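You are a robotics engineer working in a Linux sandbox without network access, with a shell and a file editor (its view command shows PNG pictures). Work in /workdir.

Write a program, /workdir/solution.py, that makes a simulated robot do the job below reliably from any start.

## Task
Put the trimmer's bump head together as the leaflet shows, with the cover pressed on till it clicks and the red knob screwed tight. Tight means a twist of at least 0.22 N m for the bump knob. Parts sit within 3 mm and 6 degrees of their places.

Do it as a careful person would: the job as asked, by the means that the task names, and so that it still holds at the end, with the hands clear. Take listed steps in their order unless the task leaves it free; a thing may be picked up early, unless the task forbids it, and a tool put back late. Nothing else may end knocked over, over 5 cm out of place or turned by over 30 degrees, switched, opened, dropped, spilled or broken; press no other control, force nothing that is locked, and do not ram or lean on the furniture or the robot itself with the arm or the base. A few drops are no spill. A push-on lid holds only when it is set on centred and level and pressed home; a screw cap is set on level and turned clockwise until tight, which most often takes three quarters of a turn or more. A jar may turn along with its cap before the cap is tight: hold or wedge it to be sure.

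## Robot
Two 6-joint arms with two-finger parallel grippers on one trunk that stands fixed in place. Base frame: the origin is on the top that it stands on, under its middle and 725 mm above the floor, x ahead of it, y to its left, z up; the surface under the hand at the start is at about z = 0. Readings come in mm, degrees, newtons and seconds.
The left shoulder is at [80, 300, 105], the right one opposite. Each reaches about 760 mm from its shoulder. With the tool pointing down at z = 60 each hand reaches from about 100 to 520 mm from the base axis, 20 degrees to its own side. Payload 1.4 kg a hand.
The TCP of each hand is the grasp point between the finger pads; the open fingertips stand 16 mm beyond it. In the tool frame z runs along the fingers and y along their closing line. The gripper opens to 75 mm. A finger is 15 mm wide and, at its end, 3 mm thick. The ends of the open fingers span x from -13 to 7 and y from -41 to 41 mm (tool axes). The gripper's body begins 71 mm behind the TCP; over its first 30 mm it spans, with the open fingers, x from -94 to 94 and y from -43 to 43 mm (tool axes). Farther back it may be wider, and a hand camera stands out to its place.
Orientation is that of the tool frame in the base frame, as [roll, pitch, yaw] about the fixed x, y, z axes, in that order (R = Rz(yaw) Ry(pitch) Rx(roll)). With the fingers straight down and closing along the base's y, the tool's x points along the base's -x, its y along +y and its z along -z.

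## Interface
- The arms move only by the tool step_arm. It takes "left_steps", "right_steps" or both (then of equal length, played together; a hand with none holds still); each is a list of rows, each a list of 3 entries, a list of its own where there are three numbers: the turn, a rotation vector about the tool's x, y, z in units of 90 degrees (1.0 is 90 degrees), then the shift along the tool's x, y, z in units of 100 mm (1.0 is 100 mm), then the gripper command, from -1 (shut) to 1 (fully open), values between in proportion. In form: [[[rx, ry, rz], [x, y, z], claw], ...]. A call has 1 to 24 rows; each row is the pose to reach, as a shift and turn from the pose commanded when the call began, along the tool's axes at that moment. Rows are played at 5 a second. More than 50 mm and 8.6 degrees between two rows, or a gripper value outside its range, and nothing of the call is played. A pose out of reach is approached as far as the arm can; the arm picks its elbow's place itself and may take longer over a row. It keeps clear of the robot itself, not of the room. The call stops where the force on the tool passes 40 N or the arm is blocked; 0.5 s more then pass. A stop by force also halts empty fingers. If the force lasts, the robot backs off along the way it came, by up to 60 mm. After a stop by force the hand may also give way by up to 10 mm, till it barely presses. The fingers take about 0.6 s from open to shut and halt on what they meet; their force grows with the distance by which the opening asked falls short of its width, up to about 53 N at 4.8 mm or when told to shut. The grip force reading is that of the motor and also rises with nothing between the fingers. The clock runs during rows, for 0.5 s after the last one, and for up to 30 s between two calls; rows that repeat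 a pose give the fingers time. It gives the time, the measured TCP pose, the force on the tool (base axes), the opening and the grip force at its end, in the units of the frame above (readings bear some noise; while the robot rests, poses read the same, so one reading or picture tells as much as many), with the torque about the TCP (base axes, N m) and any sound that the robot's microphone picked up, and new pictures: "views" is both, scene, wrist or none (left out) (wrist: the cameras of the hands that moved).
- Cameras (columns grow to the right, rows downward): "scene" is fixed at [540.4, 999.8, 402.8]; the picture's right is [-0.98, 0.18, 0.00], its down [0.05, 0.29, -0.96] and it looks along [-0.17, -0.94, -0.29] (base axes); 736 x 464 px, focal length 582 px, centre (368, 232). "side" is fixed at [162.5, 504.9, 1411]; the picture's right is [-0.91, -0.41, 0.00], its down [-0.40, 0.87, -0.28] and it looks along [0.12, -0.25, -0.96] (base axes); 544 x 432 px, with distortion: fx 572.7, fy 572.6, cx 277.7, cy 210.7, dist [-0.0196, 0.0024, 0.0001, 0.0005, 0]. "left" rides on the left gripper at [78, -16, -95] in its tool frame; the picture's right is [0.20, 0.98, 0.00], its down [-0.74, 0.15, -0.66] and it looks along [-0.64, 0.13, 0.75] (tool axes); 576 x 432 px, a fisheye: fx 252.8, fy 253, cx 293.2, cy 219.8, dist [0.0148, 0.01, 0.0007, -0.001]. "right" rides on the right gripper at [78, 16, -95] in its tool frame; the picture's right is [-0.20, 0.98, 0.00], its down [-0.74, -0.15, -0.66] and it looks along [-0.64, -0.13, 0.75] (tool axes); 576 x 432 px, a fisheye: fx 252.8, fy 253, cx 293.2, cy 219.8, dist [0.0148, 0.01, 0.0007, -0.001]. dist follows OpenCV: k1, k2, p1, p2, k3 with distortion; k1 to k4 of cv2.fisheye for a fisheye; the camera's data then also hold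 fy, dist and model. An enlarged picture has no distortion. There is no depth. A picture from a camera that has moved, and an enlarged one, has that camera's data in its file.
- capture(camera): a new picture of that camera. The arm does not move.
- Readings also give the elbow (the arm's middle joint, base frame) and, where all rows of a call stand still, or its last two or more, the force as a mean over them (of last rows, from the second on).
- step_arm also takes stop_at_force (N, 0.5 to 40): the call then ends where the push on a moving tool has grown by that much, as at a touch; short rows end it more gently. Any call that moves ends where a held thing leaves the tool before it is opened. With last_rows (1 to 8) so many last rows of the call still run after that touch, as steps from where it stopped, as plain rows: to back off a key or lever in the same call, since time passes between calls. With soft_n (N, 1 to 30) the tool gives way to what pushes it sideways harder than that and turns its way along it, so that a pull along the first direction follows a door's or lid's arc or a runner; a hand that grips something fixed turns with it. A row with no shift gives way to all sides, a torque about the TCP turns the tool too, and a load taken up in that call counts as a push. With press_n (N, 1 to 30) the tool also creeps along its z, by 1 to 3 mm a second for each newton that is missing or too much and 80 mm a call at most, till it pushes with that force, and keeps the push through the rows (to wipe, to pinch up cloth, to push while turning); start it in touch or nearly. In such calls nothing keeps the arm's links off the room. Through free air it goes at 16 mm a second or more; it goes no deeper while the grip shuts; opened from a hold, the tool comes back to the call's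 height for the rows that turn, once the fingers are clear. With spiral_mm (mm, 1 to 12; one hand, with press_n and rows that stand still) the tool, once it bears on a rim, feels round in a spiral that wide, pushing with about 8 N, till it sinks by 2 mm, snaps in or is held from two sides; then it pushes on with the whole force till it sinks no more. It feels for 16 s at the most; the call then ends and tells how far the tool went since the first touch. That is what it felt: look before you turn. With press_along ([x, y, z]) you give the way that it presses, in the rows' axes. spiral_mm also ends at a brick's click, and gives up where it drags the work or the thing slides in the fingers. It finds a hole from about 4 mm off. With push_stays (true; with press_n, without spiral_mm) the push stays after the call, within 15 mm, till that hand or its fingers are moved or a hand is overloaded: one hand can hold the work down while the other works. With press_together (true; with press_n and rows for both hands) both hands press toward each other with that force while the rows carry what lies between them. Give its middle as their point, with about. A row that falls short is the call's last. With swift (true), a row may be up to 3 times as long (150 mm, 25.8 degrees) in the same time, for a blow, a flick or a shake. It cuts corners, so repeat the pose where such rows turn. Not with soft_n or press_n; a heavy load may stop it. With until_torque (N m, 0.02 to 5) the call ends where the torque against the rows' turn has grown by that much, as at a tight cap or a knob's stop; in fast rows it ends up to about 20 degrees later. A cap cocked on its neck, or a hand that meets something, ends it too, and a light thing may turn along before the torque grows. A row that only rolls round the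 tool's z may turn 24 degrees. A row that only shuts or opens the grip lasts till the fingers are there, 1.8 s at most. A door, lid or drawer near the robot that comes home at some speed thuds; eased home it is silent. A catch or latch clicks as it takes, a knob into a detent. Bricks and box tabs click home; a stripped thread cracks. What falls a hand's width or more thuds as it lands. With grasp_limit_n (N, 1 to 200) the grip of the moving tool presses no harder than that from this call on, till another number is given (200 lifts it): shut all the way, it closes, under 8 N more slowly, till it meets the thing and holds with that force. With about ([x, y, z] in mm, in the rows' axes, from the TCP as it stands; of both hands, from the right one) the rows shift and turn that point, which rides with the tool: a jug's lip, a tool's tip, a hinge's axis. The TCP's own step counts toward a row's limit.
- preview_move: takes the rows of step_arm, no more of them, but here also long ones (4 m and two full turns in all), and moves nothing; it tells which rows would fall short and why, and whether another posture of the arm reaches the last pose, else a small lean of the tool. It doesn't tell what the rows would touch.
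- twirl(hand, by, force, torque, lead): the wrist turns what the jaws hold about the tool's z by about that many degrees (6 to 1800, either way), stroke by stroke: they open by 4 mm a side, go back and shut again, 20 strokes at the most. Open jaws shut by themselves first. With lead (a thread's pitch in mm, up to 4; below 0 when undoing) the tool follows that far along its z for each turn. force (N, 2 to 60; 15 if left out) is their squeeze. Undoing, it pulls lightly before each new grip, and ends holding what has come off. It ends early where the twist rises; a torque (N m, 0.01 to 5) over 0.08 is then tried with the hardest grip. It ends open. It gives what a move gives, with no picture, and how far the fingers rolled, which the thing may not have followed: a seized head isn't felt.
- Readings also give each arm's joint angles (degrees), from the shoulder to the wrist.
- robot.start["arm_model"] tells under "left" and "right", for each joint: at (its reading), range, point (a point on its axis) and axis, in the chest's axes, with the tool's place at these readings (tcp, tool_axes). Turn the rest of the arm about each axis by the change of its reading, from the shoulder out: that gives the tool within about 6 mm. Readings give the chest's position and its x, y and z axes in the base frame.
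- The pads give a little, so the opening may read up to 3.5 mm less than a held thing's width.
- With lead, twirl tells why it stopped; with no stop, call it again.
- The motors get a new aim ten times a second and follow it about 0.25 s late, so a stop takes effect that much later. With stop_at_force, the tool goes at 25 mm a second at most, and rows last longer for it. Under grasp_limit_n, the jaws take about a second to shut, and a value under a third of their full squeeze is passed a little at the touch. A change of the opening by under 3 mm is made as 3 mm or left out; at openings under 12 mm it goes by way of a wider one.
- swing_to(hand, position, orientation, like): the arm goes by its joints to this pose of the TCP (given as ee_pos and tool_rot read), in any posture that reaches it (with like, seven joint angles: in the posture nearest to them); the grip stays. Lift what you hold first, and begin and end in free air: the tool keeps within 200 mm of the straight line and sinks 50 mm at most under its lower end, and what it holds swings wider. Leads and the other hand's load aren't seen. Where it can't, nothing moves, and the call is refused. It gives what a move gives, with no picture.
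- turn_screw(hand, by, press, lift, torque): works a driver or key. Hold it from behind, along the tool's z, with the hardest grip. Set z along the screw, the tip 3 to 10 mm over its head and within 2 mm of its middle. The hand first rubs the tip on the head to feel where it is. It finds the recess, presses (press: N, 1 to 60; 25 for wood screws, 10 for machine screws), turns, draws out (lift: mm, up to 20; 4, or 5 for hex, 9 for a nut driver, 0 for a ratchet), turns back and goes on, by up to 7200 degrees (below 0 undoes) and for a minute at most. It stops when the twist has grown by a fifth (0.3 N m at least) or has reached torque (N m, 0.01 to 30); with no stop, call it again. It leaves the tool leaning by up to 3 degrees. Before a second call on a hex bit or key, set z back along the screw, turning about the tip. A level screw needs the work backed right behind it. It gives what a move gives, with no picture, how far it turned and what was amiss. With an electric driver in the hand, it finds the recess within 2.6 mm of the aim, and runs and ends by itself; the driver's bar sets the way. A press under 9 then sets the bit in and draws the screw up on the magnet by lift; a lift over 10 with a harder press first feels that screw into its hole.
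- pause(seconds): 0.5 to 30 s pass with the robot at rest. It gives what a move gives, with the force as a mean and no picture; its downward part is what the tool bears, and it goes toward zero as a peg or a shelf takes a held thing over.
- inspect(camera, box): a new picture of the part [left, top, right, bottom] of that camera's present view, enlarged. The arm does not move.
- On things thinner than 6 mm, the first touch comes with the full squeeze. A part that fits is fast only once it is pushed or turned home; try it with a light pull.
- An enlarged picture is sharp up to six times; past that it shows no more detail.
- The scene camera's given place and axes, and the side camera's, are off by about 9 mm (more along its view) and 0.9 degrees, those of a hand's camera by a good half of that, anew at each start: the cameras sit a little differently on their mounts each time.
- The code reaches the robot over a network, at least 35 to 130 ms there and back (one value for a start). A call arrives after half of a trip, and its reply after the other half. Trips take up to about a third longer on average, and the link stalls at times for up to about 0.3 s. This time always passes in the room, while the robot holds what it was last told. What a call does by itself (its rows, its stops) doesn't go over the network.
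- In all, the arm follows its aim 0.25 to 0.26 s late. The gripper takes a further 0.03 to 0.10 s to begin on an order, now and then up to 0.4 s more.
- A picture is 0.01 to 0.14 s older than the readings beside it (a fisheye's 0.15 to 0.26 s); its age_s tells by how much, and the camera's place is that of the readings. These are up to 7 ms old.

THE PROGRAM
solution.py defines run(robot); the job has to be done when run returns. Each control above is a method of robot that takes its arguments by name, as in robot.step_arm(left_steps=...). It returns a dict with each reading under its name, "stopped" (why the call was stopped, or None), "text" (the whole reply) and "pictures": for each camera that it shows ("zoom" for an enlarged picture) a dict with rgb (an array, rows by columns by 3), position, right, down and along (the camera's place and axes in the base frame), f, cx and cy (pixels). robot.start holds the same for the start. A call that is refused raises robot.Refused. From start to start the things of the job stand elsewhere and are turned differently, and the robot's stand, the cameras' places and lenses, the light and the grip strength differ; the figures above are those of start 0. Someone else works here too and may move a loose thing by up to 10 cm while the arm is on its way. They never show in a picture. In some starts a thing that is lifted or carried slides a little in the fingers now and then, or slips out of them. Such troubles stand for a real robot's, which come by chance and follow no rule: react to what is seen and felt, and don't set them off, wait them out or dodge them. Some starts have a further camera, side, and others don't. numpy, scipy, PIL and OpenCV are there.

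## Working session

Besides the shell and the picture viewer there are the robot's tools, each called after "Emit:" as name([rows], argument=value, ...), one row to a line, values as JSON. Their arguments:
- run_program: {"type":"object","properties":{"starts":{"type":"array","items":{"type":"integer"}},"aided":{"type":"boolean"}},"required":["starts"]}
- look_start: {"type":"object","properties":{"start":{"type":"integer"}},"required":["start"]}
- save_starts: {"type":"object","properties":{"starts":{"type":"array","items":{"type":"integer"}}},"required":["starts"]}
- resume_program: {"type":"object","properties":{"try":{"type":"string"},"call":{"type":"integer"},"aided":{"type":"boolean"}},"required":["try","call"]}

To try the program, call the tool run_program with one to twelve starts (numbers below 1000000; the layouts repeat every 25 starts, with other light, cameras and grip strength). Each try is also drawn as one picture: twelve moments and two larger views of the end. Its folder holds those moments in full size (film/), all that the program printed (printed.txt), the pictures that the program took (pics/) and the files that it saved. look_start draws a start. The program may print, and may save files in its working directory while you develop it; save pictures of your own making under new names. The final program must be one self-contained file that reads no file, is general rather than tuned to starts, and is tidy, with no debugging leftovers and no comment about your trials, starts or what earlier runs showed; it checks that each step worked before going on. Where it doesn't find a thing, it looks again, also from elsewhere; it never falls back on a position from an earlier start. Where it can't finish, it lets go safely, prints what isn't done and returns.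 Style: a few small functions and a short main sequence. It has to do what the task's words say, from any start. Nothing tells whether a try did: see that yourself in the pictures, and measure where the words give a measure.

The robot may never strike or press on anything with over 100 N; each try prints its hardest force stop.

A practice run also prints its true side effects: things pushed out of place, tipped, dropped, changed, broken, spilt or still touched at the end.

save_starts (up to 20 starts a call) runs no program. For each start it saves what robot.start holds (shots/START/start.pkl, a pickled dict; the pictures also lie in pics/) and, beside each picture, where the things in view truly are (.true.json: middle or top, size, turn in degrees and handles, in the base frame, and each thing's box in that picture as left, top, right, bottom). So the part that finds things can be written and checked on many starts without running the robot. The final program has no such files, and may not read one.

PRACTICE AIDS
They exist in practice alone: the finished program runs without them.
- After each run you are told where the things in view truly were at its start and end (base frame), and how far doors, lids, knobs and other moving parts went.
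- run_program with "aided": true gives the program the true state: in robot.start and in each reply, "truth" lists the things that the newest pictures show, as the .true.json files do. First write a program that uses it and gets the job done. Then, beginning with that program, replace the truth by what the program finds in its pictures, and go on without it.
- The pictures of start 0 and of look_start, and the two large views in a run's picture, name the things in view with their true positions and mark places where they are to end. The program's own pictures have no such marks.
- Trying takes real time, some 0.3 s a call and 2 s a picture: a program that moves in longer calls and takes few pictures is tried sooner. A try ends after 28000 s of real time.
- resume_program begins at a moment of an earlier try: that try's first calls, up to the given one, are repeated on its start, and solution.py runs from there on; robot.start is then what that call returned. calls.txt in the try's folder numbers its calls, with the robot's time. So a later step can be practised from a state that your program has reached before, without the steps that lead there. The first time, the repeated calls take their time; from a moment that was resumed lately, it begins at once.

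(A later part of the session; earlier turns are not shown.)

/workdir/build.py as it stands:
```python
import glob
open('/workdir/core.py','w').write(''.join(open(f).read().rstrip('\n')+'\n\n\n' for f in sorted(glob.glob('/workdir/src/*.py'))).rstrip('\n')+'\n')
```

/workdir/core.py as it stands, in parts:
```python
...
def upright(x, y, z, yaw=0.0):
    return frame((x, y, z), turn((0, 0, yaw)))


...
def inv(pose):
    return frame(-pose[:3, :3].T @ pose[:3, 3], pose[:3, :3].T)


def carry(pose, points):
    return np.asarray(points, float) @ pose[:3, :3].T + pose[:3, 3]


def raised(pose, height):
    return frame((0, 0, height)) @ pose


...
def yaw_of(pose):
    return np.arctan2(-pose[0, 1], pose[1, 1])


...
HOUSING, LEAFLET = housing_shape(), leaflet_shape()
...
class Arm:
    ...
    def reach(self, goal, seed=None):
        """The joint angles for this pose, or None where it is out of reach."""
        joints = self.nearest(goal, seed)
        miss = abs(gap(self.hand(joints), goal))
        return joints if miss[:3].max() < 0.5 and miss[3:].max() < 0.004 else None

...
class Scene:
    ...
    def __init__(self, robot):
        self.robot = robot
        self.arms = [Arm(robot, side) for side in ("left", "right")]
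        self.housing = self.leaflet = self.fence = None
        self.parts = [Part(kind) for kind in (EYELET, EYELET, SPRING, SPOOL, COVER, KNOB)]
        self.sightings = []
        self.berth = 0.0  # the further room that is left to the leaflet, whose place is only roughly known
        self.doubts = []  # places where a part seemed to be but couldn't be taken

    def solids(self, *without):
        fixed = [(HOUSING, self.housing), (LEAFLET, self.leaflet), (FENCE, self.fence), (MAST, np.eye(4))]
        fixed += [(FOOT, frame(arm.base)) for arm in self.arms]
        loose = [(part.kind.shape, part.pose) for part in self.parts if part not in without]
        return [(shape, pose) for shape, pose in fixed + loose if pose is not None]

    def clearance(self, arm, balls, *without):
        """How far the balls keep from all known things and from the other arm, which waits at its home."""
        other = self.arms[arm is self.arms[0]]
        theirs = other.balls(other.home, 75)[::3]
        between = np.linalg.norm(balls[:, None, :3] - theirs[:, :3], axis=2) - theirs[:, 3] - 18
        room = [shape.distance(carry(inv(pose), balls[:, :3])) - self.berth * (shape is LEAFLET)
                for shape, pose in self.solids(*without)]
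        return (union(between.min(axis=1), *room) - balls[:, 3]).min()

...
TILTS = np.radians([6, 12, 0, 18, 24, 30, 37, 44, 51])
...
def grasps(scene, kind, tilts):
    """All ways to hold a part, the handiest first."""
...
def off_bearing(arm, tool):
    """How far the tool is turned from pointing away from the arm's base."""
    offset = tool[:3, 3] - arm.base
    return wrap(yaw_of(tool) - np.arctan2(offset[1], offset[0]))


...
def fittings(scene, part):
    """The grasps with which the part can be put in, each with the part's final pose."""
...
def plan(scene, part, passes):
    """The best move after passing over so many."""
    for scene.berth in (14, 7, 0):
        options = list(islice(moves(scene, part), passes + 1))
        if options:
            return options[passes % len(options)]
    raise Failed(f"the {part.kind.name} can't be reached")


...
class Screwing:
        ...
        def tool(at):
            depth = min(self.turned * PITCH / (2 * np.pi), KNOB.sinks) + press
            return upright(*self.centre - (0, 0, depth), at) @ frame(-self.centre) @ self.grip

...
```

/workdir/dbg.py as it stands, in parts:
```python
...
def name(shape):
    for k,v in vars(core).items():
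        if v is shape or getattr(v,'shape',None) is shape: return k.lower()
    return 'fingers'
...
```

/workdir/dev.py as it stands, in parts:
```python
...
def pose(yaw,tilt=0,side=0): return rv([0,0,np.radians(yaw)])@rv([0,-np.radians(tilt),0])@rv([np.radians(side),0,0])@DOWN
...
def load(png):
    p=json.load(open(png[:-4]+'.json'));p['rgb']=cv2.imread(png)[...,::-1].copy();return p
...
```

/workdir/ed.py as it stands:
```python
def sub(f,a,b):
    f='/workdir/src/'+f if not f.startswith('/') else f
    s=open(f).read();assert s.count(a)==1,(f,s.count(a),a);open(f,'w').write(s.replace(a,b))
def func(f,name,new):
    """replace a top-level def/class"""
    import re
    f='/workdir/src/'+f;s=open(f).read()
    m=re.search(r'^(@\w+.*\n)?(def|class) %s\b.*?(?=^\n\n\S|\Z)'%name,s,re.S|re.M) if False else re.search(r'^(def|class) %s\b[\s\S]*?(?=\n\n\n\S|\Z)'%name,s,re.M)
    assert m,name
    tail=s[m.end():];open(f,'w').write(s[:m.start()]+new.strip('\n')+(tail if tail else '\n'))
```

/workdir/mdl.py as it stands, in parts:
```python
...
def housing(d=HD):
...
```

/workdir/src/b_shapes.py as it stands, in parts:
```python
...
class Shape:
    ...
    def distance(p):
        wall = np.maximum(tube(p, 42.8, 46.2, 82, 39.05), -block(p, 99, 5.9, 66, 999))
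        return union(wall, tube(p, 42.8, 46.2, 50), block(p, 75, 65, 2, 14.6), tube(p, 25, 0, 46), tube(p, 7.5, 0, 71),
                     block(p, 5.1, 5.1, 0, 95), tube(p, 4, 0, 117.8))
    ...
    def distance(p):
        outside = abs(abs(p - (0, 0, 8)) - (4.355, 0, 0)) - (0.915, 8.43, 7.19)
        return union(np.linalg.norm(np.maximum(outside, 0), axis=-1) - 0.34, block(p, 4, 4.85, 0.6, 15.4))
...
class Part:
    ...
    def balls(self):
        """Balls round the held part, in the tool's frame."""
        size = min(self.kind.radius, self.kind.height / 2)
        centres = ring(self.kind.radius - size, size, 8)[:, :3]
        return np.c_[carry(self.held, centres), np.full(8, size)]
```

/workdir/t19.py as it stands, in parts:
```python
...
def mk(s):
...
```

```bash
cd /workdir && cat > t36.py <<'E'
from t19 import *
import dbg
for s,i in ((7,2),(14,0),(21,2)):
    sc=mk(s);p=sc.parts[i]
    print(s,p.kind.name,p.pose[:2,3],'housing',sc.housing[:2,3].round(),np.degrees(yaw_of(sc.housing)).round(),'in leaflet',carry(inv(sc.leaflet),p.pose[:3,3]).round(),'in fence',carry(inv(sc.fence),p.pose[:3,3]).round(),[np.linalg.norm(a.base[:2]-p.pose[:2,3]).round() for a in sc.arms])
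    print('  fittings',len(list(fittings(sc,p))),[(q.kind.name[:3],np.linalg.norm(q.pose[:2,3]-p.pose[:2,3]).round()) for q in sc.parts])
    for g in grasps(sc,p.kind,TILTS):
        best=None
        for yaw in np.arange(p.kind.symmetry)*2*np.pi/p.kind.symmetry:
            t=p.pose@upright(0,0,0,yaw)@g.tool
            if abs(off_bearing(g.arm,t))>1.9: continue
            j=g.arm.reach(t);h=g.arm.reach(raised(t,g.rise+12));l=g.arm.reach(raised(t,-5))
            if j is None: continue
            b=g.arm.balls(j,g.wide);r=[((sh.distance(carry(inv(po),b[:,:3]))-b[:,3]).min().round(),dbg.name(sh)) for sh,po in sc.solids(p)]
            e=(min(r),h is not None,l is not None,np.degrees(off_bearing(g.arm,t)).round())
            if best is None or (e[1],e[2],e[0])>(best[1],best[2],best[0]): best=e
        if best: print('   ',g.arm.side,g.width,np.degrees(np.arccos(min(1,-g.tool[2,2]))).round(),best)
E
python3 t36.py
```

```text
7 spring [289. 219.] housing [225. 271.] 91.0 in leaflet [  40. -211.    0.] in fence [54. 63.  0.] [np.float64(243.0), np.float64(567.0)]
  fittings 5 [('eye', np.float64(153.0)), ('eye', np.float64(175.0)), ('spr', np.float64(0.0)), ('spo', np.float64(290.0)), ('cov', np.float64(404.0)), ('kno', np.float64(239.0))]
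    left 22 6.0 ((np.float64(-4.0), 'housing'), True, True, np.float64(-72.0))
    left 22 12.0 ((np.float64(-3.0), 'housing'), True, True, np.float64(4.0))
    left 22 0.0 ((np.float64(-5.0), 'housing'), True, True, np.float64(-86.0))
    left 22 18.0 ((np.float64(-7.0), 'housing'), True, True, np.float64(-57.0))
    left 22 24.0 ((np.float64(-8.0), 'housing'), True, True, np.float64(95.0))
    left 22 30.0 ((np.float64(-7.0), 'housing'), True, True, np.float64(95.0))
    right 22 30.0 ((np.float64(-4.0), 'housing'), True, True, np.float64(23.0))
    left 22 37.0 ((np.float64(-4.0), 'housing'), True, True, np.float64(95.0))
    right 22 37.0 ((np.float64(-4.0), 'housing'), True, True, np.float64(8.0))
    left 22 44.0 ((np.float64(-4.0), 'housing'), True, True, np.float64(81.0))
    right 22 44.0 ((np.float64(-4.0), 'housing'), True, True, np.float64(-7.0))
    left 22 51.0 ((np.float64(-4.0), 'housing'), True, True, np.float64(81.0))
    right 22 51.0 ((np.float64(-4.0), 'housing'), True, True, np.float64(-7.0))
14 eyelet [412.  87.] housing [349. 169.] 90.0 in leaflet [ 211. -212.    0.] in fence [82. 63.  0.] [np.float64(412.0), np.float64(523.0)]
  fittings 20 [('eye', np.float64(0.0)), ('eye', np.float64(351.0)), ('spr', np.float64(143.0)), ('spo', np.float64(173.0)), ('cov', np.float64(252.0)), ('kno', np.float64(66.0))]
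    left 18 6.0 ((np.float64(-5.0), 'housing'), True, True, np.float64(-83.0))
    left 12 6.0 ((np.float64(-2.0), 'housing'), True, True, np.float64(7.0))
    left 18 12.0 ((np.float64(-4.0), 'housing'), True, True, np.float64(97.0))
    left 12 12.0 ((np.float64(-6.0), 'housing'), True, True, np.float64(7.0))
    left 18 0.0 ((np.float64(-6.0), 'housing'), True, True, np.float64(-83.0))
    left 12 0.0 ((np.float64(-0.0), 'housing'), True, True, np.float64(7.0))
    left 18 18.0 ((np.float64(-3.0), 'housing'), True, True, np.float64(98.0))
    right 18 18.0 ((np.float64(-3.0), 'housing'), True, True, np.float64(18.0))
    left 12 18.0 ((np.float64(-12.0), 'housing'), True, True, np.float64(7.0))
    left 18 24.0 ((np.float64(-2.0), 'housing'), True, True, np.float64(98.0))
    right 18 24.0 ((np.float64(-2.0), 'housing'), True, True, np.float64(18.0))
    left 12 24.0 ((np.float64(-23.0), 'housing'), True, True, np.float64(7.0))
    left 18 30.0 ((np.float64(-3.0), 'housing'), True, True, np.float64(98.0))
    right 18 30.0 ((np.float64(-3.0), 'housing'), True, True, np.float64(19.0))
    left 12 30.0 ((np.float64(-18.0), 'housing'), True, True, np.float64(7.0))
    left 18 37.0 ((np.float64(-3.0), 'housing'), True, True, np.float64(98.0))
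    right 18 37.0 ((np.float64(-3.0), 'housing'), True, True, np.float64(19.0))
    left 12 37.0 ((np.float64(-16.0), 'housing'), True, True, np.float64(7.0))
    right 12 37.0 ((np.float64(-16.0), 'housing'), False, True, np.float64(-72.0))
    left 18 44.0 ((np.float64(-5.0), 'housing'), True, True, np.float64(-84.0))
    right 18 44.0 ((np.float64(-3.0), 'housing'), True, True, np.float64(19.0))
    left 12 44.0 ((np.float64(-18.0), 'housing'), True, True, np.float64(7.0))
    right 12 44.0 ((np.float64(-18.0), 'housing'), True, True, np.float64(-73.0))
    left 18 51.0 ((np.float64(-5.0), 'housing'), True, True, np.float64(-84.0))
    right 18 51.0 ((np.float64(-2.0), 'housing'), True, True, np.float64(19.0))
    left 12 51.0 ((np.float64(-23.0), 'housing'), True, True, np.float64(7.0))
    right 12 51.0 ((np.float64(-23.0), 'housing'), True, True, np.float64(-73.0))
21 spring [316. 142.] housing [376. 115.] 45.0 in leaflet [ 191. -356.    0.] in fence [ 23. -62.   0.] [np.float64(301.0), np.float64(511.0)]
  fittings 5 [('eye', np.float64(178.0)), ('eye', np.float64(198.0)), ('spr', np.float64(0.0)), ('spo', np.float64(131.0)), ('cov', np.float64(361.0)), ('kno', np.float64(85.0))]
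    left 22 6.0 ((np.float64(-10.0), 'housing'), True, True, np.float64(-63.0))
    left 22 12.0 ((np.float64(-11.0), 'housing'), True, True, np.float64(87.0))
    left 22 0.0 ((np.float64(-9.0), 'housing'), True, True, np.float64(71.0))
    left 22 18.0 ((np.float64(-7.0), 'housing'), True, True, np.float64(12.0))
    right 22 18.0 ((np.float64(-11.0), 'housing'), True, True, np.float64(10.0))
    left 22 24.0 ((np.float64(-4.0), 'housing'), True, True, np.float64(-3.0))
    right 22 24.0 ((np.float64(-9.0), 'housing'), True, True, np.float64(-50.0))
    left 22 30.0 ((np.float64(-4.0), 'housing'), True, True, np.float64(-3.0))
    right 22 30.0 ((np.float64(-4.0), 'housing'), True, True, np.float64(-65.0))
    left 22 37.0 ((np.float64(-4.0), 'housing'), True, True, np.float64(-3.0))
    right 22 37.0 ((np.float64(-4.0), 'housing'), True, True, np.float64(-66.0))
    left 22 44.0 ((np.float64(-4.0), 'housing'), True, True, np.float64(-3.0))
    right 22 44.0 ((np.float64(-4.0), 'housing'), True, True, np.float64(-66.0))
    left 22 51.0 ((np.float64(-4.0), 'housing'), True, True, np.float64(-3.0))
    right 22 51.0 ((np.float64(-4.0), 'housing'), True, True, np.float64(-66.0))
```

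```bash
cd /workdir && python3 - <<'E'
import pickle,glob,numpy as np,json
from core import *
H=pickle.load(open('tmp/housings.pkl','rb'))
for d in sorted(glob.glob('runs/04[38]_start*')):
    s=int(d.split('start')[1]);f=glob.glob(d+'/install0*.pkl')
    if not f: continue
    st=pickle.load(open(f[0],'rb'));h=st['housing'];g=H[s%25]
    print(s,s%25,h[:2,3].round(),np.degrees(yaw_of(h)).round(),np.round(g[:2]),np.degrees(g[2]).round(), [ (p[0][:3],p[1][:2,3].round().tolist()) for p in st['parts'] if p[1] is not None][:3] if s%25 in (14,21) else '')
for s in (7,14,21):
    print(s,[(t['name'],t['centre']) for t in json.load(open(f'shots/{s}/pics/'+sorted(__import__('os').listdir(f'shots/{s}/pics'))[-1]))['things']] if 0 else '')
E
ls shots/7/pics
```

```text
25 0 [375. 163.] 45.0 [371. 171.] 46.0 
26 1 [411. 128.] 45.0 [413. 126.] 45.0 
27 2 [254. 278.] 90.0 [240. 281.] 90.0 
28 3 [378.  92.] 45.0 [367.  78.] 45.0 
29 4 [341.  56.] 45.0 [324.  58.] 45.0 
30 5 [411. 127.] 45.0 [417. 131.] 45.0 
31 6 [352.  79.] 90.0 [348.  74.] 90.0 
33 8 [411. 128.] 45.0 [415. 129.] 47.0 
34 9 [306.  93.] 45.0 [318.  92.] 45.0 
35 10 [ 383. -101.] -0.0 [ 378. -105.] 0.0 
46 21 [378.  94.] 46.0 [376. 115.] 45.0 [('eye', [495.0, 152.0]), ('eye', [477.0, 266.0]), ('spr', [319.0, 141.0])]
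36 11 [247.  78.] 90.0 [241.  83.] 90.0 
37 12 [271. 129.] 45.0 [281. 136.] 45.0 
38 13 [335. -50.] 135.0 [330. -51.] 135.0 
39 14 [353. 181.] 90.0 [349. 169.] 90.0 [('eye', [269.0, 403.0]), ('eye', [414.0, 86.0]), ('spr', [275.0, 60.0])]
40 15 [376.  93.] 45.0 [396.  92.] 46.0 
42 17 [377. 163.] 45.0 [387. 166.] 45.0 
43 18 [ 405. -120.] 135.0 [ 391. -110.] 136.0 
44 19 [378. 164.] 45.0 [380. 157.] 45.0 
45 20 [377. 165.] 45.0 [359. 171.] 44.0 
48 23 [352.  81.] 90.0 [349.  78.] 90.0 
52 2 [254. 277.] 90.0 [240. 281.] 90.0 
72 22 [372. 101.] -0.0 [375.  97.] -0.0 
7 
14 
21 
000_left.json
000_left.png
000_left.true.json
000_right.json
000_right.png
000_right.true.json
000_scene.json
000_scene.png
000_scene.true.json
000_side.json
000_side.png
000_side.true.json
```

```bash
cd /workdir && python3 - <<'E'
import pickle,glob,numpy as np
from core import *
H=pickle.load(open('tmp/housings.pkl','rb'));done=set()
for d in sorted(glob.glob('runs/0[34]*_start*')):
    s=int(d.split('start')[1]);f=glob.glob(d+'/install0*.pkl')
    if not f: continue
    h=pickle.load(open(f[0],'rb'))['housing'];H[s%25]=np.array([h[0,3],h[1,3],yaw_of(h)]);done.add(s%25)
print(sorted(set(range(25))-done));pickle.dump(H,open('tmp/housings.pkl','wb'))
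E
cat > e1.py <<'E'
from ed import *
sub('e_scene.py',"- self.berth * (shape is LEAFLET)\n","- (self.berth if shape is LEAFLET else min(self.berth, 0))\n")
sub('e_scene.py',"  # the further room that is left to the leaflet, whose place is only roughly known","  # further room for the leaflet, whose place is only roughly known; below 0, less room for all things")
sub('g_plan.py',"(14, 7, 0)","(14, 7, 0, -3)")
E
python3 e1.py && python3 build.py && (for i in 0 1; do python3 t19.py $(seq $i 2 24) > tmp/p$i.txt & done; wait; cat tmp/p[01].txt | sort -n > tmp/b14.txt); grep -E "FAIL| b-?[0-9]" tmp/b14.txt
```

```text
[24]
```

Emit:
run_program(starts=[107,116,124,111,122,100,101,102,103,104,105,106])

```text
start 107: the program ran to its end; ended at 656 s after 345 calls; force stops 0; side effects: none; picture: runs/049_start107/film.png
truly, at the start (base frame, mm): line eyelet middle [277.0, 372.0, 8.0], turned 137.0 degrees; line eyelet middle [148.0, 115.0, 8.0], turned 138.0 degrees; coil spring middle [289.0, 219.0, 12.0], turned 59.0 degrees; line spool middle [9.0, 144.0, 24.0], turned -173.0 degrees; spool cover middle [115.0, -146.0, 11.0], turned -150.0 degrees; bump knob middle [166.0, 14.0, 13.0], turned -147.0 degrees; leaflet middle [487.0, 302.0, 133.0], turned -78.0 degrees; flower pot middle [530.0, -300.0, 60.0], turned -90.0 degrees; flower pot middle [560.0, -170.0, 37.0], turned -90.0 degrees
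truly, at the end (base frame, mm): line eyelet middle [200.0, 190.0, 74.0], turned 90.0 degrees; line eyelet middle [201.0, 270.0, 74.0], turned -90.0 degrees; coil spring middle [200.0, 229.0, 62.0], turned 45.0 degrees; line spool middle [200.0, 230.0, 78.0], turned 0.0 degrees; spool cover middle [200.0, 230.0, 87.0], turned -90.0 degrees; bump knob middle [200.0, 230.0, 114.0], turned -95.0 degrees; leaflet middle [487.0, 302.0, 133.0], turned -78.0 degrees; flower pot middle [530.0, -300.0, 60.0], turned -90.0 degrees; flower pot middle [560.0, -170.0, 37.0], turned -90.0 degrees
Trying again: the arm's way is blocked.
Trying again: the arm's way is blocked.
The bump head is assembled.
real 1343

start 116: the program ran to its end; ended at 687 s after 383 calls; force stops 0; side effects: none; picture: runs/049_start116/film.png
truly, at the start (base frame, mm): line eyelet middle [223.0, 179.0, 8.0], turned 106.0 degrees; line eyelet middle [74.0, -59.0, 8.0], turned -125.0 degrees; coil spring middle [367.0, 34.0, 12.0], turned 132.0 degrees; line spool middle [494.0, -219.0, 24.0], turned 11.0 degrees; spool cover middle [245.0, -139.0, 11.0], turned 72.0 degrees; bump knob middle [184.0, 49.0, 13.0], turned -19.0 degrees; leaflet middle [533.0, 173.0, 133.0], turned -47.0 degrees; twine ball middle [212.0, 537.0, 34.0], turned -45.0 degrees
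truly, at the end (base frame, mm): line eyelet middle [361.0, -77.0, 74.0], turned 134.0 degrees; line eyelet middle [304.0, -21.0, 74.0], turned -45.0 degrees; coil spring middle [334.0, -49.0, 62.0], turned 146.0 degrees; line spool middle [333.0, -49.0, 78.0], turned 44.0 degrees; spool cover middle [332.0, -49.0, 87.0], turned 72.0 degrees; bump knob middle [332.0, -49.0, 114.0], turned -39.0 degrees; twine ball middle [212.0, 537.0, 34.0], turned -45.0 degrees; leaflet middle [533.0, 173.0, 133.0], turned -47.0 degrees
The bump head is assembled.
real 1430

start 124: the program ran to its end; ended at 867 s after 689 calls; force stops 0; side effects: none; picture: runs/049_start124/film.png
truly, at the start (base frame, mm): line eyelet middle [454.0, 136.0, 8.0], turned -124.0 degrees; line eyelet middle [511.0, 252.0, 8.0], turned 104.0 degrees; coil spring middle [549.0, 96.0, 12.0], turned 158.0 degrees; line spool middle [332.0, 295.0, 24.0], turned -20.0 degrees; spool cover middle [311.0, 7.0, 11.0], turned -133.0 degrees; bump knob middle [207.0, 202.0, 13.0], turned -51.0 degrees; flower pot middle [382.0, -339.0, 37.0], turned -135.0 degrees; flower pot middle [269.0, -410.0, 60.0], turned -135.0 degrees; leaflet middle [608.0, -33.0, 133.0], turned -137.0 degrees
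truly, at the end (base frame, mm): line eyelet middle [454.0, 136.0, 8.0], turned -124.0 degrees; line eyelet middle [511.0, 252.0, 8.0], turned 104.0 degrees; coil spring middle [549.0, 96.0, 12.0], turned 158.0 degrees; line spool middle [332.0, 295.0, 24.0], turned -20.0 degrees; spool cover middle [311.0, 7.0, 11.0], turned -133.0 degrees; bump knob middle [207.0, 202.0, 13.0], turned -51.0 degrees; flower pot middle [269.0, -410.0, 60.0], turned -135.0 degrees; flower pot middle [382.0, -339.0, 37.0], turned -135.0 degrees
Trying again: the eyelet can't be reached.
Trying again: the eyelet isn't where it was.
Trying again: the eyelet can't be reached.
Trying again: the eyelet can't be reached.
Trying again: the eyelet can't be reached.
Trying again: the eyelet can't be reached.
Trying again: the eyelet can't be reached.
Trying again: the eyelet can't be reached.
Trying again: the eyelet can't be reached.
Trying again: the eyelet can't be reached.
Stopped: the eyelet couldn't be put in. Not done: eyelet, eyelet, spring, spool, cover, knob
real 1836

start 111: the program ran to its end; ended at 782 s after 450 calls; force stops 0; side effects: none; picture: runs/049_start111/film.png
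truly, at the start (base frame, mm): line eyelet middle [425.0, 56.0, 8.0], turned 98.0 degrees; line eyelet middle [382.0, 109.0, 8.0], turned 96.0 degrees; coil spring middle [338.0, 182.0, 12.0], turned -6.0 degrees; line spool middle [135.0, 3.0, 24.0], turned 26.0 degrees; spool cover middle [339.0, -189.0, 11.0], turned -63.0 degrees; bump knob middle [78.0, 153.0, 13.0], turned -164.0 degrees; leaflet middle [555.0, 133.0, 133.0], turned -88.0 degrees; flower pot middle [610.0, -320.0, 37.0], turned -90.0 degrees; flower pot middle [580.0, -450.0, 60.0], turned -90.0 degrees; twine ball middle [580.0, 580.0, 34.0], turned -90.0 degrees
truly, at the end (base frame, mm): line eyelet middle [250.0, 120.0, 74.0], turned 90.0 degrees; line eyelet middle [250.0, 40.0, 74.0], turned 91.0 degrees; coil spring middle [250.0, 80.0, 62.0], turned -80.0 degrees; line spool middle [250.0, 80.0, 78.0], turned 1.0 degrees; spool cover middle [250.0, 80.0, 87.0], turned -18.0 degrees; bump knob middle [250.0, 80.0, 114.0], turned -68.0 degrees; leaflet middle [555.0, 133.0, 133.0], turned -88.0 degrees; flower pot middle [580.0, -450.0, 60.0], turned -90.0 degrees; flower pot middle [610.0, -320.0, 37.0], turned -90.0 degrees
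Trying again: the eyelet isn't where it was.
The bump head is assembled.
real 1575

start 122: the program ran to its end; ended at 801 s after 423 calls; force stops 0; side effects: none; picture: runs/049_start122/film.png
truly, at the start (base frame, mm): line eyelet middle [272.0, 89.0, 8.0], turned -148.0 degrees; line eyelet middle [18.0, 164.0, 8.0], turned -15.0 degrees; coil spring middle [222.0, -6.0, 12.0], turned -62.0 degrees; line spool middle [664.0, 75.0, 24.0], turned -77.0 degrees; spool cover middle [543.0, 79.0, 11.0], turned -98.0 degrees; bump knob middle [203.0, 187.0, 13.0], turned 136.0 degrees; leaflet middle [451.0, 374.0, 133.0], turned -6.0 degrees; flower pot middle [770.0, 460.0, 37.0], turned 0.0 degrees
truly, at the end (base frame, mm): line eyelet middle [330.0, 100.0, 74.0], turned -180.0 degrees; line eyelet middle [410.0, 100.0, 74.0], turned -180.0 degrees; coil spring middle [371.0, 100.0, 62.0], turned -2.0 degrees; line spool middle [370.0, 100.0, 78.0], turned 1.0 degrees; spool cover middle [370.0, 100.0, 87.0], turned -83.0 degrees; bump knob middle [370.0, 100.0, 114.0], turned 158.0 degrees; leaflet middle [451.0, 374.0, 133.0], turned -6.0 degrees; twine ball middle [-130.0, 430.0, 34.0], turned 0.0 degrees
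Trying again: the spool has slipped out.
The bump head is assembled.
real 1529

start 100: the program ran to its end; ended at 752 s after 428 calls; force stops 0; side effects: none; picture: runs/049_start100/film.png
truly, at the start (base frame, mm): line eyelet middle [529.0, 420.0, 8.0], turned -40.0 degrees; line eyelet middle [438.0, 375.0, 8.0], turned -25.0 degrees; coil spring middle [562.0, 150.0, 12.0], turned 115.0 degrees; line spool middle [160.0, 114.0, 24.0], turned -54.0 degrees; spool cover middle [128.0, -91.0, 11.0], turned -47.0 degrees; bump knob middle [282.0, 44.0, 13.0], turned 31.0 degrees; flower pot middle [346.0, -375.0, 37.0], turned -135.0 degrees; flower pot middle [233.0, -445.0, 60.0], turned -135.0 degrees; leaflet middle [687.0, 37.0, 133.0], turned -137.0 degrees
truly, at the end (base frame, mm): line eyelet middle [347.0, 134.0, 74.0], turned -135.0 degrees; line eyelet middle [403.0, 191.0, 74.0], turned 46.0 degrees; coil spring middle [374.0, 162.0, 62.0], turned 114.0 degrees; line spool middle [375.0, 163.0, 78.0], turned -45.0 degrees; spool cover middle [375.0, 163.0, 87.0], turned 13.0 degrees; bump knob middle [375.0, 163.0, 114.0], turned 54.0 degrees; flower pot middle [233.0, -445.0, 60.0], turned -135.0 degrees; flower pot middle [346.0, -375.0, 37.0], turned -135.0 degrees
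Trying again: the eyelet isn't where it was.
The bump head is assembled.
real 1549

start 101: the program ran to its end; ended at 654 s after 344 calls; force stops 0; side effects: none; picture: runs/049_start101/film.png
truly, at the start (base frame, mm): line eyelet middle [302.0, 116.0, 8.0], turned 129.0 degrees; line eyelet middle [523.0, 211.0, 8.0], turned -84.0 degrees; coil spring middle [266.0, 83.0, 12.0], turned -90.0 degrees; line spool middle [459.0, 382.0, 24.0], turned -76.0 degrees; spool cover middle [356.0, -48.0, 11.0], turned -111.0 degrees; bump knob middle [523.0, 80.0, 13.0], turned -6.0 degrees; flower pot middle [382.0, -410.0, 37.0], turned -135.0 degrees; flower pot middle [269.0, -481.0, 60.0], turned -135.0 degrees; leaflet middle [691.0, -21.0, 133.0], turned -141.0 degrees
truly, at the end (base frame, mm): line eyelet middle [383.0, 99.0, 74.0], turned -135.0 degrees; line eyelet middle [438.0, 156.0, 74.0], turned 45.0 degrees; coil spring middle [412.0, 127.0, 62.0], turned -74.0 degrees; line spool middle [410.0, 128.0, 78.0], turned -135.0 degrees; spool cover middle [410.0, 127.0, 87.0], turned -95.0 degrees; bump knob middle [410.0, 127.0, 114.0], turned -63.0 degrees; flower pot middle [269.0, -481.0, 60.0], turned -135.0 degrees; flower pot middle [382.0, -410.0, 37.0], turned -135.0 degrees
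The bump head is assembled.
real 1394

start 102: the program ran to its end; ended at 595 s after 328 calls; force stops 0; side effects: none; picture: runs/049_start102/film.png
truly, at the start (base frame, mm): line eyelet middle [224.0, 460.0, 8.0], turned -35.0 degrees; line eyelet middle [385.0, 306.0, 8.0], turned -25.0 degrees; coil spring middle [173.0, 494.0, 12.0], turned -39.0 degrees; line spool middle [180.0, 172.0, 24.0], turned 49.0 degrees; spool cover middle [267.0, 51.0, 11.0], turned -85.0 degrees; bump knob middle [197.0, 387.0, 13.0], turned 73.0 degrees; flower pot middle [580.0, -250.0, 60.0], turned -90.0 degrees; flower pot middle [610.0, -120.0, 37.0], turned -90.0 degrees; twine ball middle [580.0, 780.0, 34.0], turned -90.0 degrees
truly, at the end (base frame, mm): line eyelet middle [250.0, 240.0, 74.0], turned 90.0 degrees; line eyelet middle [250.0, 320.0, 74.0], turned -90.0 degrees; coil spring middle [251.0, 280.0, 62.0], turned -100.0 degrees; line spool middle [250.0, 280.0, 78.0], turned -1.0 degrees; spool cover middle [250.0, 280.0, 87.0], turned -10.0 degrees; bump knob middle [250.0, 280.0, 114.0], turned 10.0 degrees; leaflet middle [541.0, 256.0, 133.0], turned -89.0 degrees; flower pot middle [580.0, -250.0, 60.0], turned -90.0 degrees; flower pot middle [610.0, -120.0, 37.0], turned -90.0 degrees
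The bump head is assembled.
real 1214

start 103: the program ran to its end; ended at 668 s after 382 calls; force stops 0; side effects: none; picture: runs/049_start103/film.png
truly, at the start (base frame, mm): line eyelet middle [365.0, 331.0, 8.0], turned -159.0 degrees; line eyelet middle [470.0, 57.0, 8.0], turned 125.0 degrees; coil spring middle [327.0, 164.0, 12.0], turned 154.0 degrees; line spool middle [506.0, 161.0, 24.0], turned 148.0 degrees; spool cover middle [188.0, -42.0, 11.0], turned -34.0 degrees; bump knob middle [425.0, -5.0, 13.0], turned 172.0 degrees; flower pot middle [346.0, -445.0, 37.0], turned -135.0 degrees; flower pot middle [233.0, -516.0, 60.0], turned -135.0 degrees; leaflet middle [581.0, -104.0, 133.0], turned -130.0 degrees
truly, at the end (base frame, mm): line eyelet middle [347.0, 63.0, 74.0], turned -136.0 degrees; line eyelet middle [402.0, 120.0, 74.0], turned -135.0 degrees; coil spring middle [375.0, 92.0, 62.0], turned 165.0 degrees; line spool middle [375.0, 92.0, 78.0], turned 134.0 degrees; spool cover middle [375.0, 92.0, 87.0], turned 12.0 degrees; bump knob middle [375.0, 92.0, 114.0], turned -106.0 degrees; flower pot middle [346.0, -445.0, 37.0], turned -135.0 degrees; flower pot middle [233.0, -516.0, 60.0], turned -135.0 degrees; leaflet middle [581.0, -104.0, 133.0], turned -130.0 degrees
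The bump head is assembled.
real 1417

start 104: the program ran to its end; ended at 642 s after 349 calls; force stops 0; side effects: none; picture: runs/049_start104/film.png
truly, at the start (base frame, mm): line eyelet middle [209.0, 181.0, 8.0], turned 78.0 degrees; line eyelet middle [363.0, -116.0, 8.0], turned 130.0 degrees; coil spring middle [395.0, 144.0, 12.0], turned -50.0 degrees; line spool middle [412.0, -34.0, 24.0], turned -21.0 degrees; spool cover middle [256.0, -146.0, 11.0], turned -16.0 degrees; bump knob middle [142.0, 84.0, 13.0], turned 108.0 degrees; flower pot middle [311.0, -481.0, 37.0], turned -135.0 degrees; flower pot middle [198.0, -552.0, 60.0], turned -135.0 degrees; leaflet middle [593.0, -131.0, 133.0], turned -138.0 degrees
truly, at the end (base frame, mm): line eyelet middle [367.0, 85.0, 74.0], turned -135.0 degrees; line eyelet middle [312.0, 28.0, 74.0], turned -134.0 degrees; coil spring middle [340.0, 56.0, 62.0], turned -98.0 degrees; line spool middle [340.0, 57.0, 78.0], turned -45.0 degrees; spool cover middle [339.0, 57.0, 87.0], turned -45.0 degrees; bump knob middle [339.0, 57.0, 114.0], turned 145.0 degrees; flower pot middle [311.0, -481.0, 37.0], turned -135.0 degrees; flower pot middle [198.0, -552.0, 60.0], turned -135.0 degrees; leaflet middle [593.0, -131.0, 133.0], turned -138.0 degrees
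The bump head is assembled.
real 1338

start 105: the program ran to its end; ended at 641 s after 353 calls; force stops 0; side effects: none; picture: runs/049_start105/film.png
truly, at the start (base frame, mm): line eyelet middle [329.0, 248.0, 8.0], turned 97.0 degrees; line eyelet middle [541.0, 297.0, 8.0], turned 77.0 degrees; coil spring middle [430.0, 39.0, 12.0], turned -135.0 degrees; line spool middle [249.0, 78.0, 24.0], turned -45.0 degrees; spool cover middle [236.0, -88.0, 11.0], turned 50.0 degrees; bump knob middle [431.0, -43.0, 13.0], turned -86.0 degrees; flower pot middle [382.0, -410.0, 37.0], turned -135.0 degrees; flower pot middle [269.0, -481.0, 60.0], turned -135.0 degrees; leaflet middle [549.0, -149.0, 133.0], turned -136.0 degrees
truly, at the end (base frame, mm): line eyelet middle [382.0, 99.0, 74.0], turned -136.0 degrees; line eyelet middle [438.0, 155.0, 74.0], turned 45.0 degrees; coil spring middle [411.0, 128.0, 62.0], turned -121.0 degrees; line spool middle [410.0, 128.0, 78.0], turned -45.0 degrees; spool cover middle [410.0, 127.0, 87.0], turned 84.0 degrees; bump knob middle [410.0, 127.0, 114.0], turned -68.0 degrees; flower pot middle [269.0, -481.0, 60.0], turned -135.0 degrees; flower pot middle [382.0, -410.0, 37.0], turned -135.0 degrees; leaflet middle [549.0, -149.0, 133.0], turned -136.0 degrees
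The bump head is assembled.
real 1379

start 106: the program ran to its end; ended at 696 s after 382 calls; force stops 0; side effects: none; picture: runs/049_start106/film.png
truly, at the start (base frame, mm): line eyelet middle [186.0, 151.0, 8.0], turned -87.0 degrees; line eyelet middle [262.0, 97.0, 8.0], turned -130.0 degrees; coil spring middle [334.0, 209.0, 12.0], turned -107.0 degrees; line spool middle [193.0, 47.0, 24.0], turned 0.0 degrees; spool cover middle [288.0, -137.0, 11.0], turned 154.0 degrees; bump knob middle [411.0, -223.0, 13.0], turned 138.0 degrees; leaflet middle [547.0, 106.0, 133.0], turned -98.0 degrees; flower pot middle [710.0, -320.0, 37.0], turned -90.0 degrees; flower pot middle [680.0, -450.0, 60.0], turned -90.0 degrees; twine ball middle [680.0, 580.0, 34.0], turned -90.0 degrees
truly, at the end (base frame, mm): line eyelet middle [350.0, 120.0, 74.0], turned -89.0 degrees; line eyelet middle [350.0, 40.0, 74.0], turned -89.0 degrees; coil spring middle [350.0, 80.0, 62.0], turned -91.0 degrees; line spool middle [350.0, 80.0, 78.0], turned 90.0 degrees; spool cover middle [350.0, 80.0, 87.0], turned -180.0 degrees; bump knob middle [350.0, 80.0, 114.0], turned -170.0 degrees; leaflet middle [547.0, 106.0, 133.0], turned -98.0 degrees
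Trying again: the arm's way is blocked.
Trying again: the arm's way is blocked.
Trying again: the cover has slipped out.
The bump head is assembled.
real 1421
```

```bash
cd /workdir; head -75 runs/049_start124/dbg.txt | cut -c1-150; for s in 107 106; do echo == $s; grep -n -B5 -A2 "FAILED" runs/049_start$s/dbg.txt | cut -c1-170; done
```

```text
[1] fit fingers 0.64/1.00 [ -0.2   5.  131.3] moved [0.7 7.2 8.3] [-0.2  0.2  0.1] even 0.64
[2] fit fingers 0.64/1.00 [  0.9   5.4 129.8] moved [1.5 7.2 5.9] [ 0.2 -0.3 -0.2] even 0.64
[3] fit housing 0.46/1.00 [412.2 196.6   1.5] moved [ 0.1 -0.1  0.8] [-0.6 -1.  -0.5] even 0.47
[4] fit housing 0.46/1.00 [412.1 186.9  -0.8] moved [ 3.2 -6.8 -0.8] [-0.9  0.4  0. ] even 0.47
[5] fit housing 0.46/1.00 [409.8 202.3  -1. ] moved [-2.3  1.7 -1. ] [ 0.5  0.1 -0. ] even 0.46
[6] fit housing 0.50/1.00 [412.6 198.9   0.3] moved [ 2.1 -1.2  0.3] [-0.1 -0.6 -0.1] even 0.53
[7] fit housing 0.49/1.00 [412.2 197.9  -0.4] moved [ 1.  -2.1 -0.4] [-0.1 -0.2  0.2] even 0.52
[8] fit housing 0.47/1.00 [410.9 180.5 -35.6] moved [ -0.3 -18.6 -35.6] [-3.2  1.5 -0.8] even 0.48
[9] fit housing 0.34/1.00 [410.4 198.5  10.5] moved [-0.4  0.2 10.5] [ 0.7 -0.2  0.1] even 0.35
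[10] fit housing 0.57/1.00 [418.2 195.9   7. ] moved [ 7.5 -2.4  7. ] [ 0.3 -0.3 -0.4] even 0.56
[11] fit housing 0.56/1.00 [407.  200.2   1. ] moved [-4.2  1.6  1. ] [0.4 0.1 0.4] even 0.57
[12] fit housing 0.58/1.00 [411.  201.1   4.3] moved [-0.   2.5  4.3] [0.6 0.  0.2] even 0.59
[13] fit housing 0.55/1.00 [409.7 199.4   0.2] moved [-1.4  0.9  0.2] [ 0.2  0.2 -0.3] even 0.57
[14] fit leaflet 0.28/1.00 [613.4 -28.4   0. ] moved [-1.7  3.   0. ] [ 0.2 -0.1  2.5] even 0.28
[15] fit cover 0.34/1.00 [313.4   3.3   4.1] moved [-0.6  1.3  4.1] [-0.6 -0.3 -0.1] even 0.34
[16] fit spool 0.21/1.00 [304.4  10.6   6.5] moved [-3.6  2.6  6.5] [ -0.1  -0.1 -14.9] even 0.21
[17] fit spool 0.42/1.00 [333.4 292.6  -1.7] moved [-1.6 -0.4 -1.7] [ -0.4   0.1 -19.7] even 0.40
[18] fit knob 0.05/0.60 [326.3 -19.   -0.2] moved [ 12.3 -18.   -0.2] [ 0. -0. -0.] even 0.05
[19] fit knob 0.38/1.00 [208.8 198.7  -1.8] moved [-0.2 -1.3 -1.8] [ 0.  -0.2  0.1] even 0.39
[20] fit spring 0.00/0.00 [495.5 235.5   0. ] moved [13.5 -9.5  0. ] [0. 0. 0.] even 0.00
[20] fit eyelet 0.00/0.00 [471.7 229.    0. ] moved [-10.3 -16.    0. ] [  0.   0. -60.] even 0.00
[21] fit spring 0.00/0.00 [495.  235.6   0. ] moved [-14.   -0.4   0. ] [0. 0. 0.] even 0.00
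[21] fit eyelet 0.45/0.30 [511.9 249.8   0.6] moved [ 2.9 13.8  0.6] [ -0.   -0.1 -76. ] even 0.44
[22] fit spring 0.07/0.85 [440.5 122.5  -0.4] moved [-11.5 -11.5  -0.4] [0. 0. 0.] even 0.06
[22] fit eyelet 0.47/0.96 [454.9 132.5   2.7] moved [ 2.9 -1.5  2.7] [-0.2  0.1 56.9] even 0.46
[23] fit spring 0.07/0.91 [318.4 176.8  -0.3] moved [ 7.4 -8.2 -0.3] [ 0.  -0.1  0. ] even 0.06
[23] fit eyelet 0.10/1.00 [316.5 176.9  -0.5] moved [ 5.5 -8.1 -0.5] [-0.  0. 56.] even 0.08
[24] fit spring 0.26/1.00 [554.5  93.8  -1.9] moved [ 6.5  1.8 -1.9] [ 0.  -0.1  0. ] even 0.27
[24] fit eyelet 0.27/0.49 [552.8  91.6  -0.2] moved [ 4.8 -0.4 -0.2] [-0.1 -0.  -0.5] even 0.26
[25] fit eyelet 0.25/0.36 [346.3 272.2   0.3] moved [ 5.3 12.2  0.3] [ 0.1  0.1 49.7] even 0.21
[26] fit eyelet 0.13/0.73 [ 38.9 202.2  -0.3] moved [-5.1  5.2 -0.3] [ 0. -0.  1.] even 0.18
[27] fit eyelet 0.26/0.48 [307.2 297.   -0.5] moved [ 8.2  7.  -0.5] [ -0.   -0.1 -20.4] even 0.19
[28] fit eyelet 0.20/0.37 [554.2  95.4   0.3] moved [-17.8  -5.6   0.3] [  0.   -0.  -35.7] even 0.22
[29] fit eyelet 0.10/0.28 [330.4  17.6  -0.4] moved [10.4  3.6 -0.4] [ 0.  -0.  47.8] even 0.09
[30] fit eyelet 0.10/1.00 [ 61.7 444.8   0.3] moved [  5.7 -10.2   0.3] [  0.   -0.  -44.8] even 0.14
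[31] fit eyelet 0.08/1.00 [393.7  99.7  -0.3] moved [-7.3  1.7 -0.3] [ 0.   0.  45.4] even 0.09
[32] fit eyelet 0.35/0.54 [458.  137.2  -0.5] moved [ 9.   0.2 -0.5] [ 0.1  0.1 56.4] even 0.43
[33] fit eyelet 0.21/1.00 [503.4 251.8   0.8] moved [18.4 18.8  0.8] [  0.2   0.3 -73.7] even 0.19
[34] fit eyelet 0.43/0.99 [512.4 254.5   1.3] moved [3.4 0.5 1.3] [ -0.    0.3 -73.6] even 0.42
[34] saved install0 65 real 250
[34] FAILED the eyelet can't be reached
[34] saved clear 65 real 254
[35] fit housing 0.46/0.61 [410.5 196.4  -0.9] moved [-0.6 -2.2 -0.9] [ 0.3 -0.1 -0.1] even 0.52
[35] seated eyelet 0.08 [-0.   0.2  0.7] [-0.6 -0.  -0. ] 8 8 5 6 6 6 6 5 5
[37] fit housing 0.50/0.58 [410.5 196.   -0.2] moved [-0.5 -2.6 -0.2] [ 0.  -0.1 -0.3] even 0.52
[37] seated eyelet 0.07 [-0.   0.1  2.2] [-0.5 -0.1 -0. ] 6 7 6 5 5 5 5 5 4
[39] fit eyelet 0.00/0.00 [440.4 176.4   0. ] moved [-20.6  24.4   0. ] [  0.   0. -90.] even 0.00
[40] fit eyelet 0.00/0.00 [467.5 136.8   0. ] moved [-17.5  11.8   0. ] [ 0.  0. 45.] even 0.00
[41] fit eyelet 0.08/0.50 [308.7 -10.8  -0.1] moved [-17.3  -6.8  -0.1] [ -0.   -0.  -91.5] even 0.08
[42] fit eyelet 0.14/0.43 [552.9  96.6   0.2] moved [-7.1 13.6  0.2] [ 0.  -0.  -0.3] even 0.15
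[43] fit eyelet 0.16/0.52 [555.5  96.7  -0.2] moved [  1.5 -13.3  -0.2] [ 0.  -0.  -5.6] even 0.16
[44] fit eyelet 0.06/0.94 [676.2 169.1   0.1] moved [-18.8 -12.9   0.1] [  0.  -0. -37.] even 0.07
[45] fit eyelet 0.07/0.98 [456.  -41.6  -0.1] moved [ 4.   7.4 -0.1] [ -0.    0.  -55.4] even 0.07
[46] fit eyelet 0.08/1.00 [449.7 -46.8  -0.2] moved [  6.7 -24.8  -0.2] [ 0.  -0.  14.6] even 0.07
[47] fit eyelet 0.18/0.52 [417.5 288.   -0.1] moved [-4.5 -8.  -0.1] [  0.    0.  -44.3] even 0.23
[48] fit eyelet 0.34/0.33 [221.6 198.    0. ] moved [  0.6 -20.    0. ] [ 0.1  0.1 78.9] even 0.28
[49] fit eyelet 0.07/1.00 [343.4  48.3  -0.3] moved [ 14.4 -13.7  -0.3] [ 0.  -0.  48.7] even 0.07
[50] fit eyelet 0.00/0.00 [320.9 271.4   0. ] moved [-14.1  14.4   0. ] [ 0.  0. 45.] even 0.00
[51] fit eyelet 0.00/0.00 [509.6 165.4   0. ] moved [-11.4 -13.6   0. ] [ 0.  0. 75.] even 0.00
[52] fit eyelet 0.76/0.32 [510.2 208.5  -0. ] moved [ 16.2 -15.5  -0. ] [-0.   0.  -7.1] even 0.71
[53] fit eyelet 0.15/1.00 [401.2 -83.5   0.1] moved [ 9.2 10.5  0.1] [ -0.   -0.  -46.3] even 0.18
[54] fit eyelet 0.23/0.71 [322.6 188.3  -0.1] moved [11.6 -2.7 -0.1] [ 0.1 -0.2 46. ] even 0.12
[55] fit eyelet 0.48/0.97 [508.5 255.1   1.7] moved [5.5 4.1 1.7] [  0.1   0.2 -75.2] even 0.46
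[56] fit eyelet 0.11/1.00 [538.  103.1  -0. ] moved [-22.   11.1  -0. ] [ -0.    0.  -26.4] even 0.14
[57] fit eyelet 0.15/0.38 [328.9  19.9  -0.3] moved [-0.1 17.9 -0.3] [ 0.   0.  58.5] even 0.14
[58] fit eyelet 0.17/0.94 [544.   99.7  -0.1] moved [ 8.  -1.3 -0.1] [ -0.1   0.  -27.3] even 0.15
[59] fit eyelet 0.00/0.00 [333.8 270.    0. ] moved [-4.2 10.   0. ] [  0.   0. -90.] even 0.00
[60] fit eyelet 0.21/0.20 [300.6  18.   -0.2] moved [-1.4 16.  -0.2] [  0.    0.  -42.8] even 0.13
[61] fit eyelet 0.23/0.70 [394.  122.5  -0.1] moved [-1.  15.5 -0.1] [  0.4  -0.2 -44.4] even 0.11
[62] fit eyelet 0.18/0.57 [311.2 312.9  -0.1] moved [12.2 10.9 -0.1] [ -0.   -0.  -45.6] even 0.14
[63] fit eyelet 0.18/0.66 [ 407.2 -118.2    0.4] moved [12.2 -9.2  0.4] [-0.   0.  43.5] even 0.18
[64] fit eyelet 0.09/1.00 [384.1 106.4   0.3] moved [-19.9   8.4   0.3] [ 0.  -0.  45.4] even 0.09
[65] fit eyelet 0.14/0.79 [322.  183.5  -0.1] moved [11.   1.5 -0.1] [-0.1 -0.  41.9] even 0.12
[66] fit eyelet 0.14/0.79 [301.5 287.2   0.2] moved [ 2.5 -2.8  0.2] [-0.   0.  52.7] even 0.11
[67] fit eyelet 0.16/0.38 [ 89.2 210.2  -0.2] moved [ 9.2 13.2 -0.2] [-0.  -0.   0.5] even 0.16
== 107
173-[72] slide [ 0.5  0.2 55.4] [0.5 1.3 0.1] lag [ 1.7 -0.3 -8.3] True
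174-[73] fit housing 0.53/0.50 [199.8 231.   -0.4] moved [-1.4  0.  -0.4] [ 0.1  0.2 -0.3] even 0.55
175-[73] seated spool 0.52 [ 0.3 -0.  -0.1] [-0.1  0.1  0.1] 52 52 52 51 12 13 17 17 13 18 17 18 10 10 8 6 5 4 4 4 4 3 3 3 4 3 3 4 5 4 4 5 4
176-[73] saved install4 187 real 708
177-[73] play left {} None [('left hand out of reach, approached as far as the arm can', 'row 6 (row 6: the arm would meet the other arm; short by 5.0 mm and 3.0 degrees)
178:[73] FAILED the arm's way is blocked
179-[73] saved clear 189 real 719
180-[73] play left {} None [('left hand out of reach, approached as far as the arm can', 'row 1 (row 1: the arm would meet the other arm; short by 5.0 mm and 0.0 degrees)
181-[74] fit cover 0.32/1.00 [ 119.6 -149.7    5.8] moved [0.6 4.3 5.8] [-1.   0.1 -0.1] even 0.32
182-[74] play left {} None [('left hand out of reach, approached as far as the arm can', 'row 19 (row 19: the arm would meet the other arm; short by 19.0 mm and 3.0 degre
183:[74] FAILED the arm's way is blocked
184-[74] saved clear 196 real 744
185-[75] fit cover 0.33/1.00 [ 121.4 -148.1    7.4] moved [2.4 5.9 7.4] [-0.7  0.  -0. ] even 0.34
== 106
178-[74] fit housing 0.57/0.41 [351.2  77.9  -0.4] moved [-1.1 -1.3 -0.4] [ 0.1 -0.2 -0.1] even 0.58
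179-[74] slide [-0.5 -0.1 55.1] [0.2 1.6 0.5] lag [ 1.3 -0.6 -5. ] True
180-[75] fit housing 0.59/0.46 [351.4  78.3  -0.6] moved [-0.9 -0.8 -0.6] [ 0.1 -0.2 -0.2] even 0.59
181-[75] seated spool 0.55 [-0.3  0.   0.1] [-0.  -0.2  0.1] 55 55 55 55 14 13 14 14 15 21 20 10 10 10 9 8 8 8 8 6 4 4 4 4 5 6 6 6 4 5 5 3 4
182-[75] saved install4 183 real 680
183:[75] FAILED the arm's way is blocked
184-[75] saved clear 183 real 680
185-[76] fit cover 0.38/1.00 [ 288.5 -140.7    0.5] moved [1.5 1.3 0.5] [-0.2 -0.1 -0.1] even 0.39
186:[76] FAILED the arm's way is blocked
187-[76] saved clear 188 real 702
188-[77] fit cover 0.36/1.00 [ 290.2 -141.8   -1.8] moved [ 0.2  3.2 -1.8] [-0.   0.1  0. ] even 0.35
--
191-[79] fit cover 0.36/0.96 [ 292.3 -140.2    5.5] moved [ 0.2 -0.3  2. ] [-0.4  0.3  0.1] even 0.36
192-[80] fit cover 0.37/0.94 [ 292.4 -140.1    5.7] moved [0.1 0.1 0.2] [-0.4  0.4 -0.1] even 0.37
193-[81] fit cover 0.34/0.94 [ 291.2 -138.9   32. ] moved [-0.3 -0.3 -0.1] [-0.8  0.6 -0. ] even 0.35
194-[81] held across 0.1 deeper 0.2
195-[81] saved hover 203 real 747
196:[81] FAILED the cover has slipped out
197-[81] saved clear 207 real 755
198-[82] fit cover 0.36/1.00 [ 296.  -146.8   -0.9] moved [-0.   1.2 -0.9] [-0.1  0.3  0.1] even 0.36
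```

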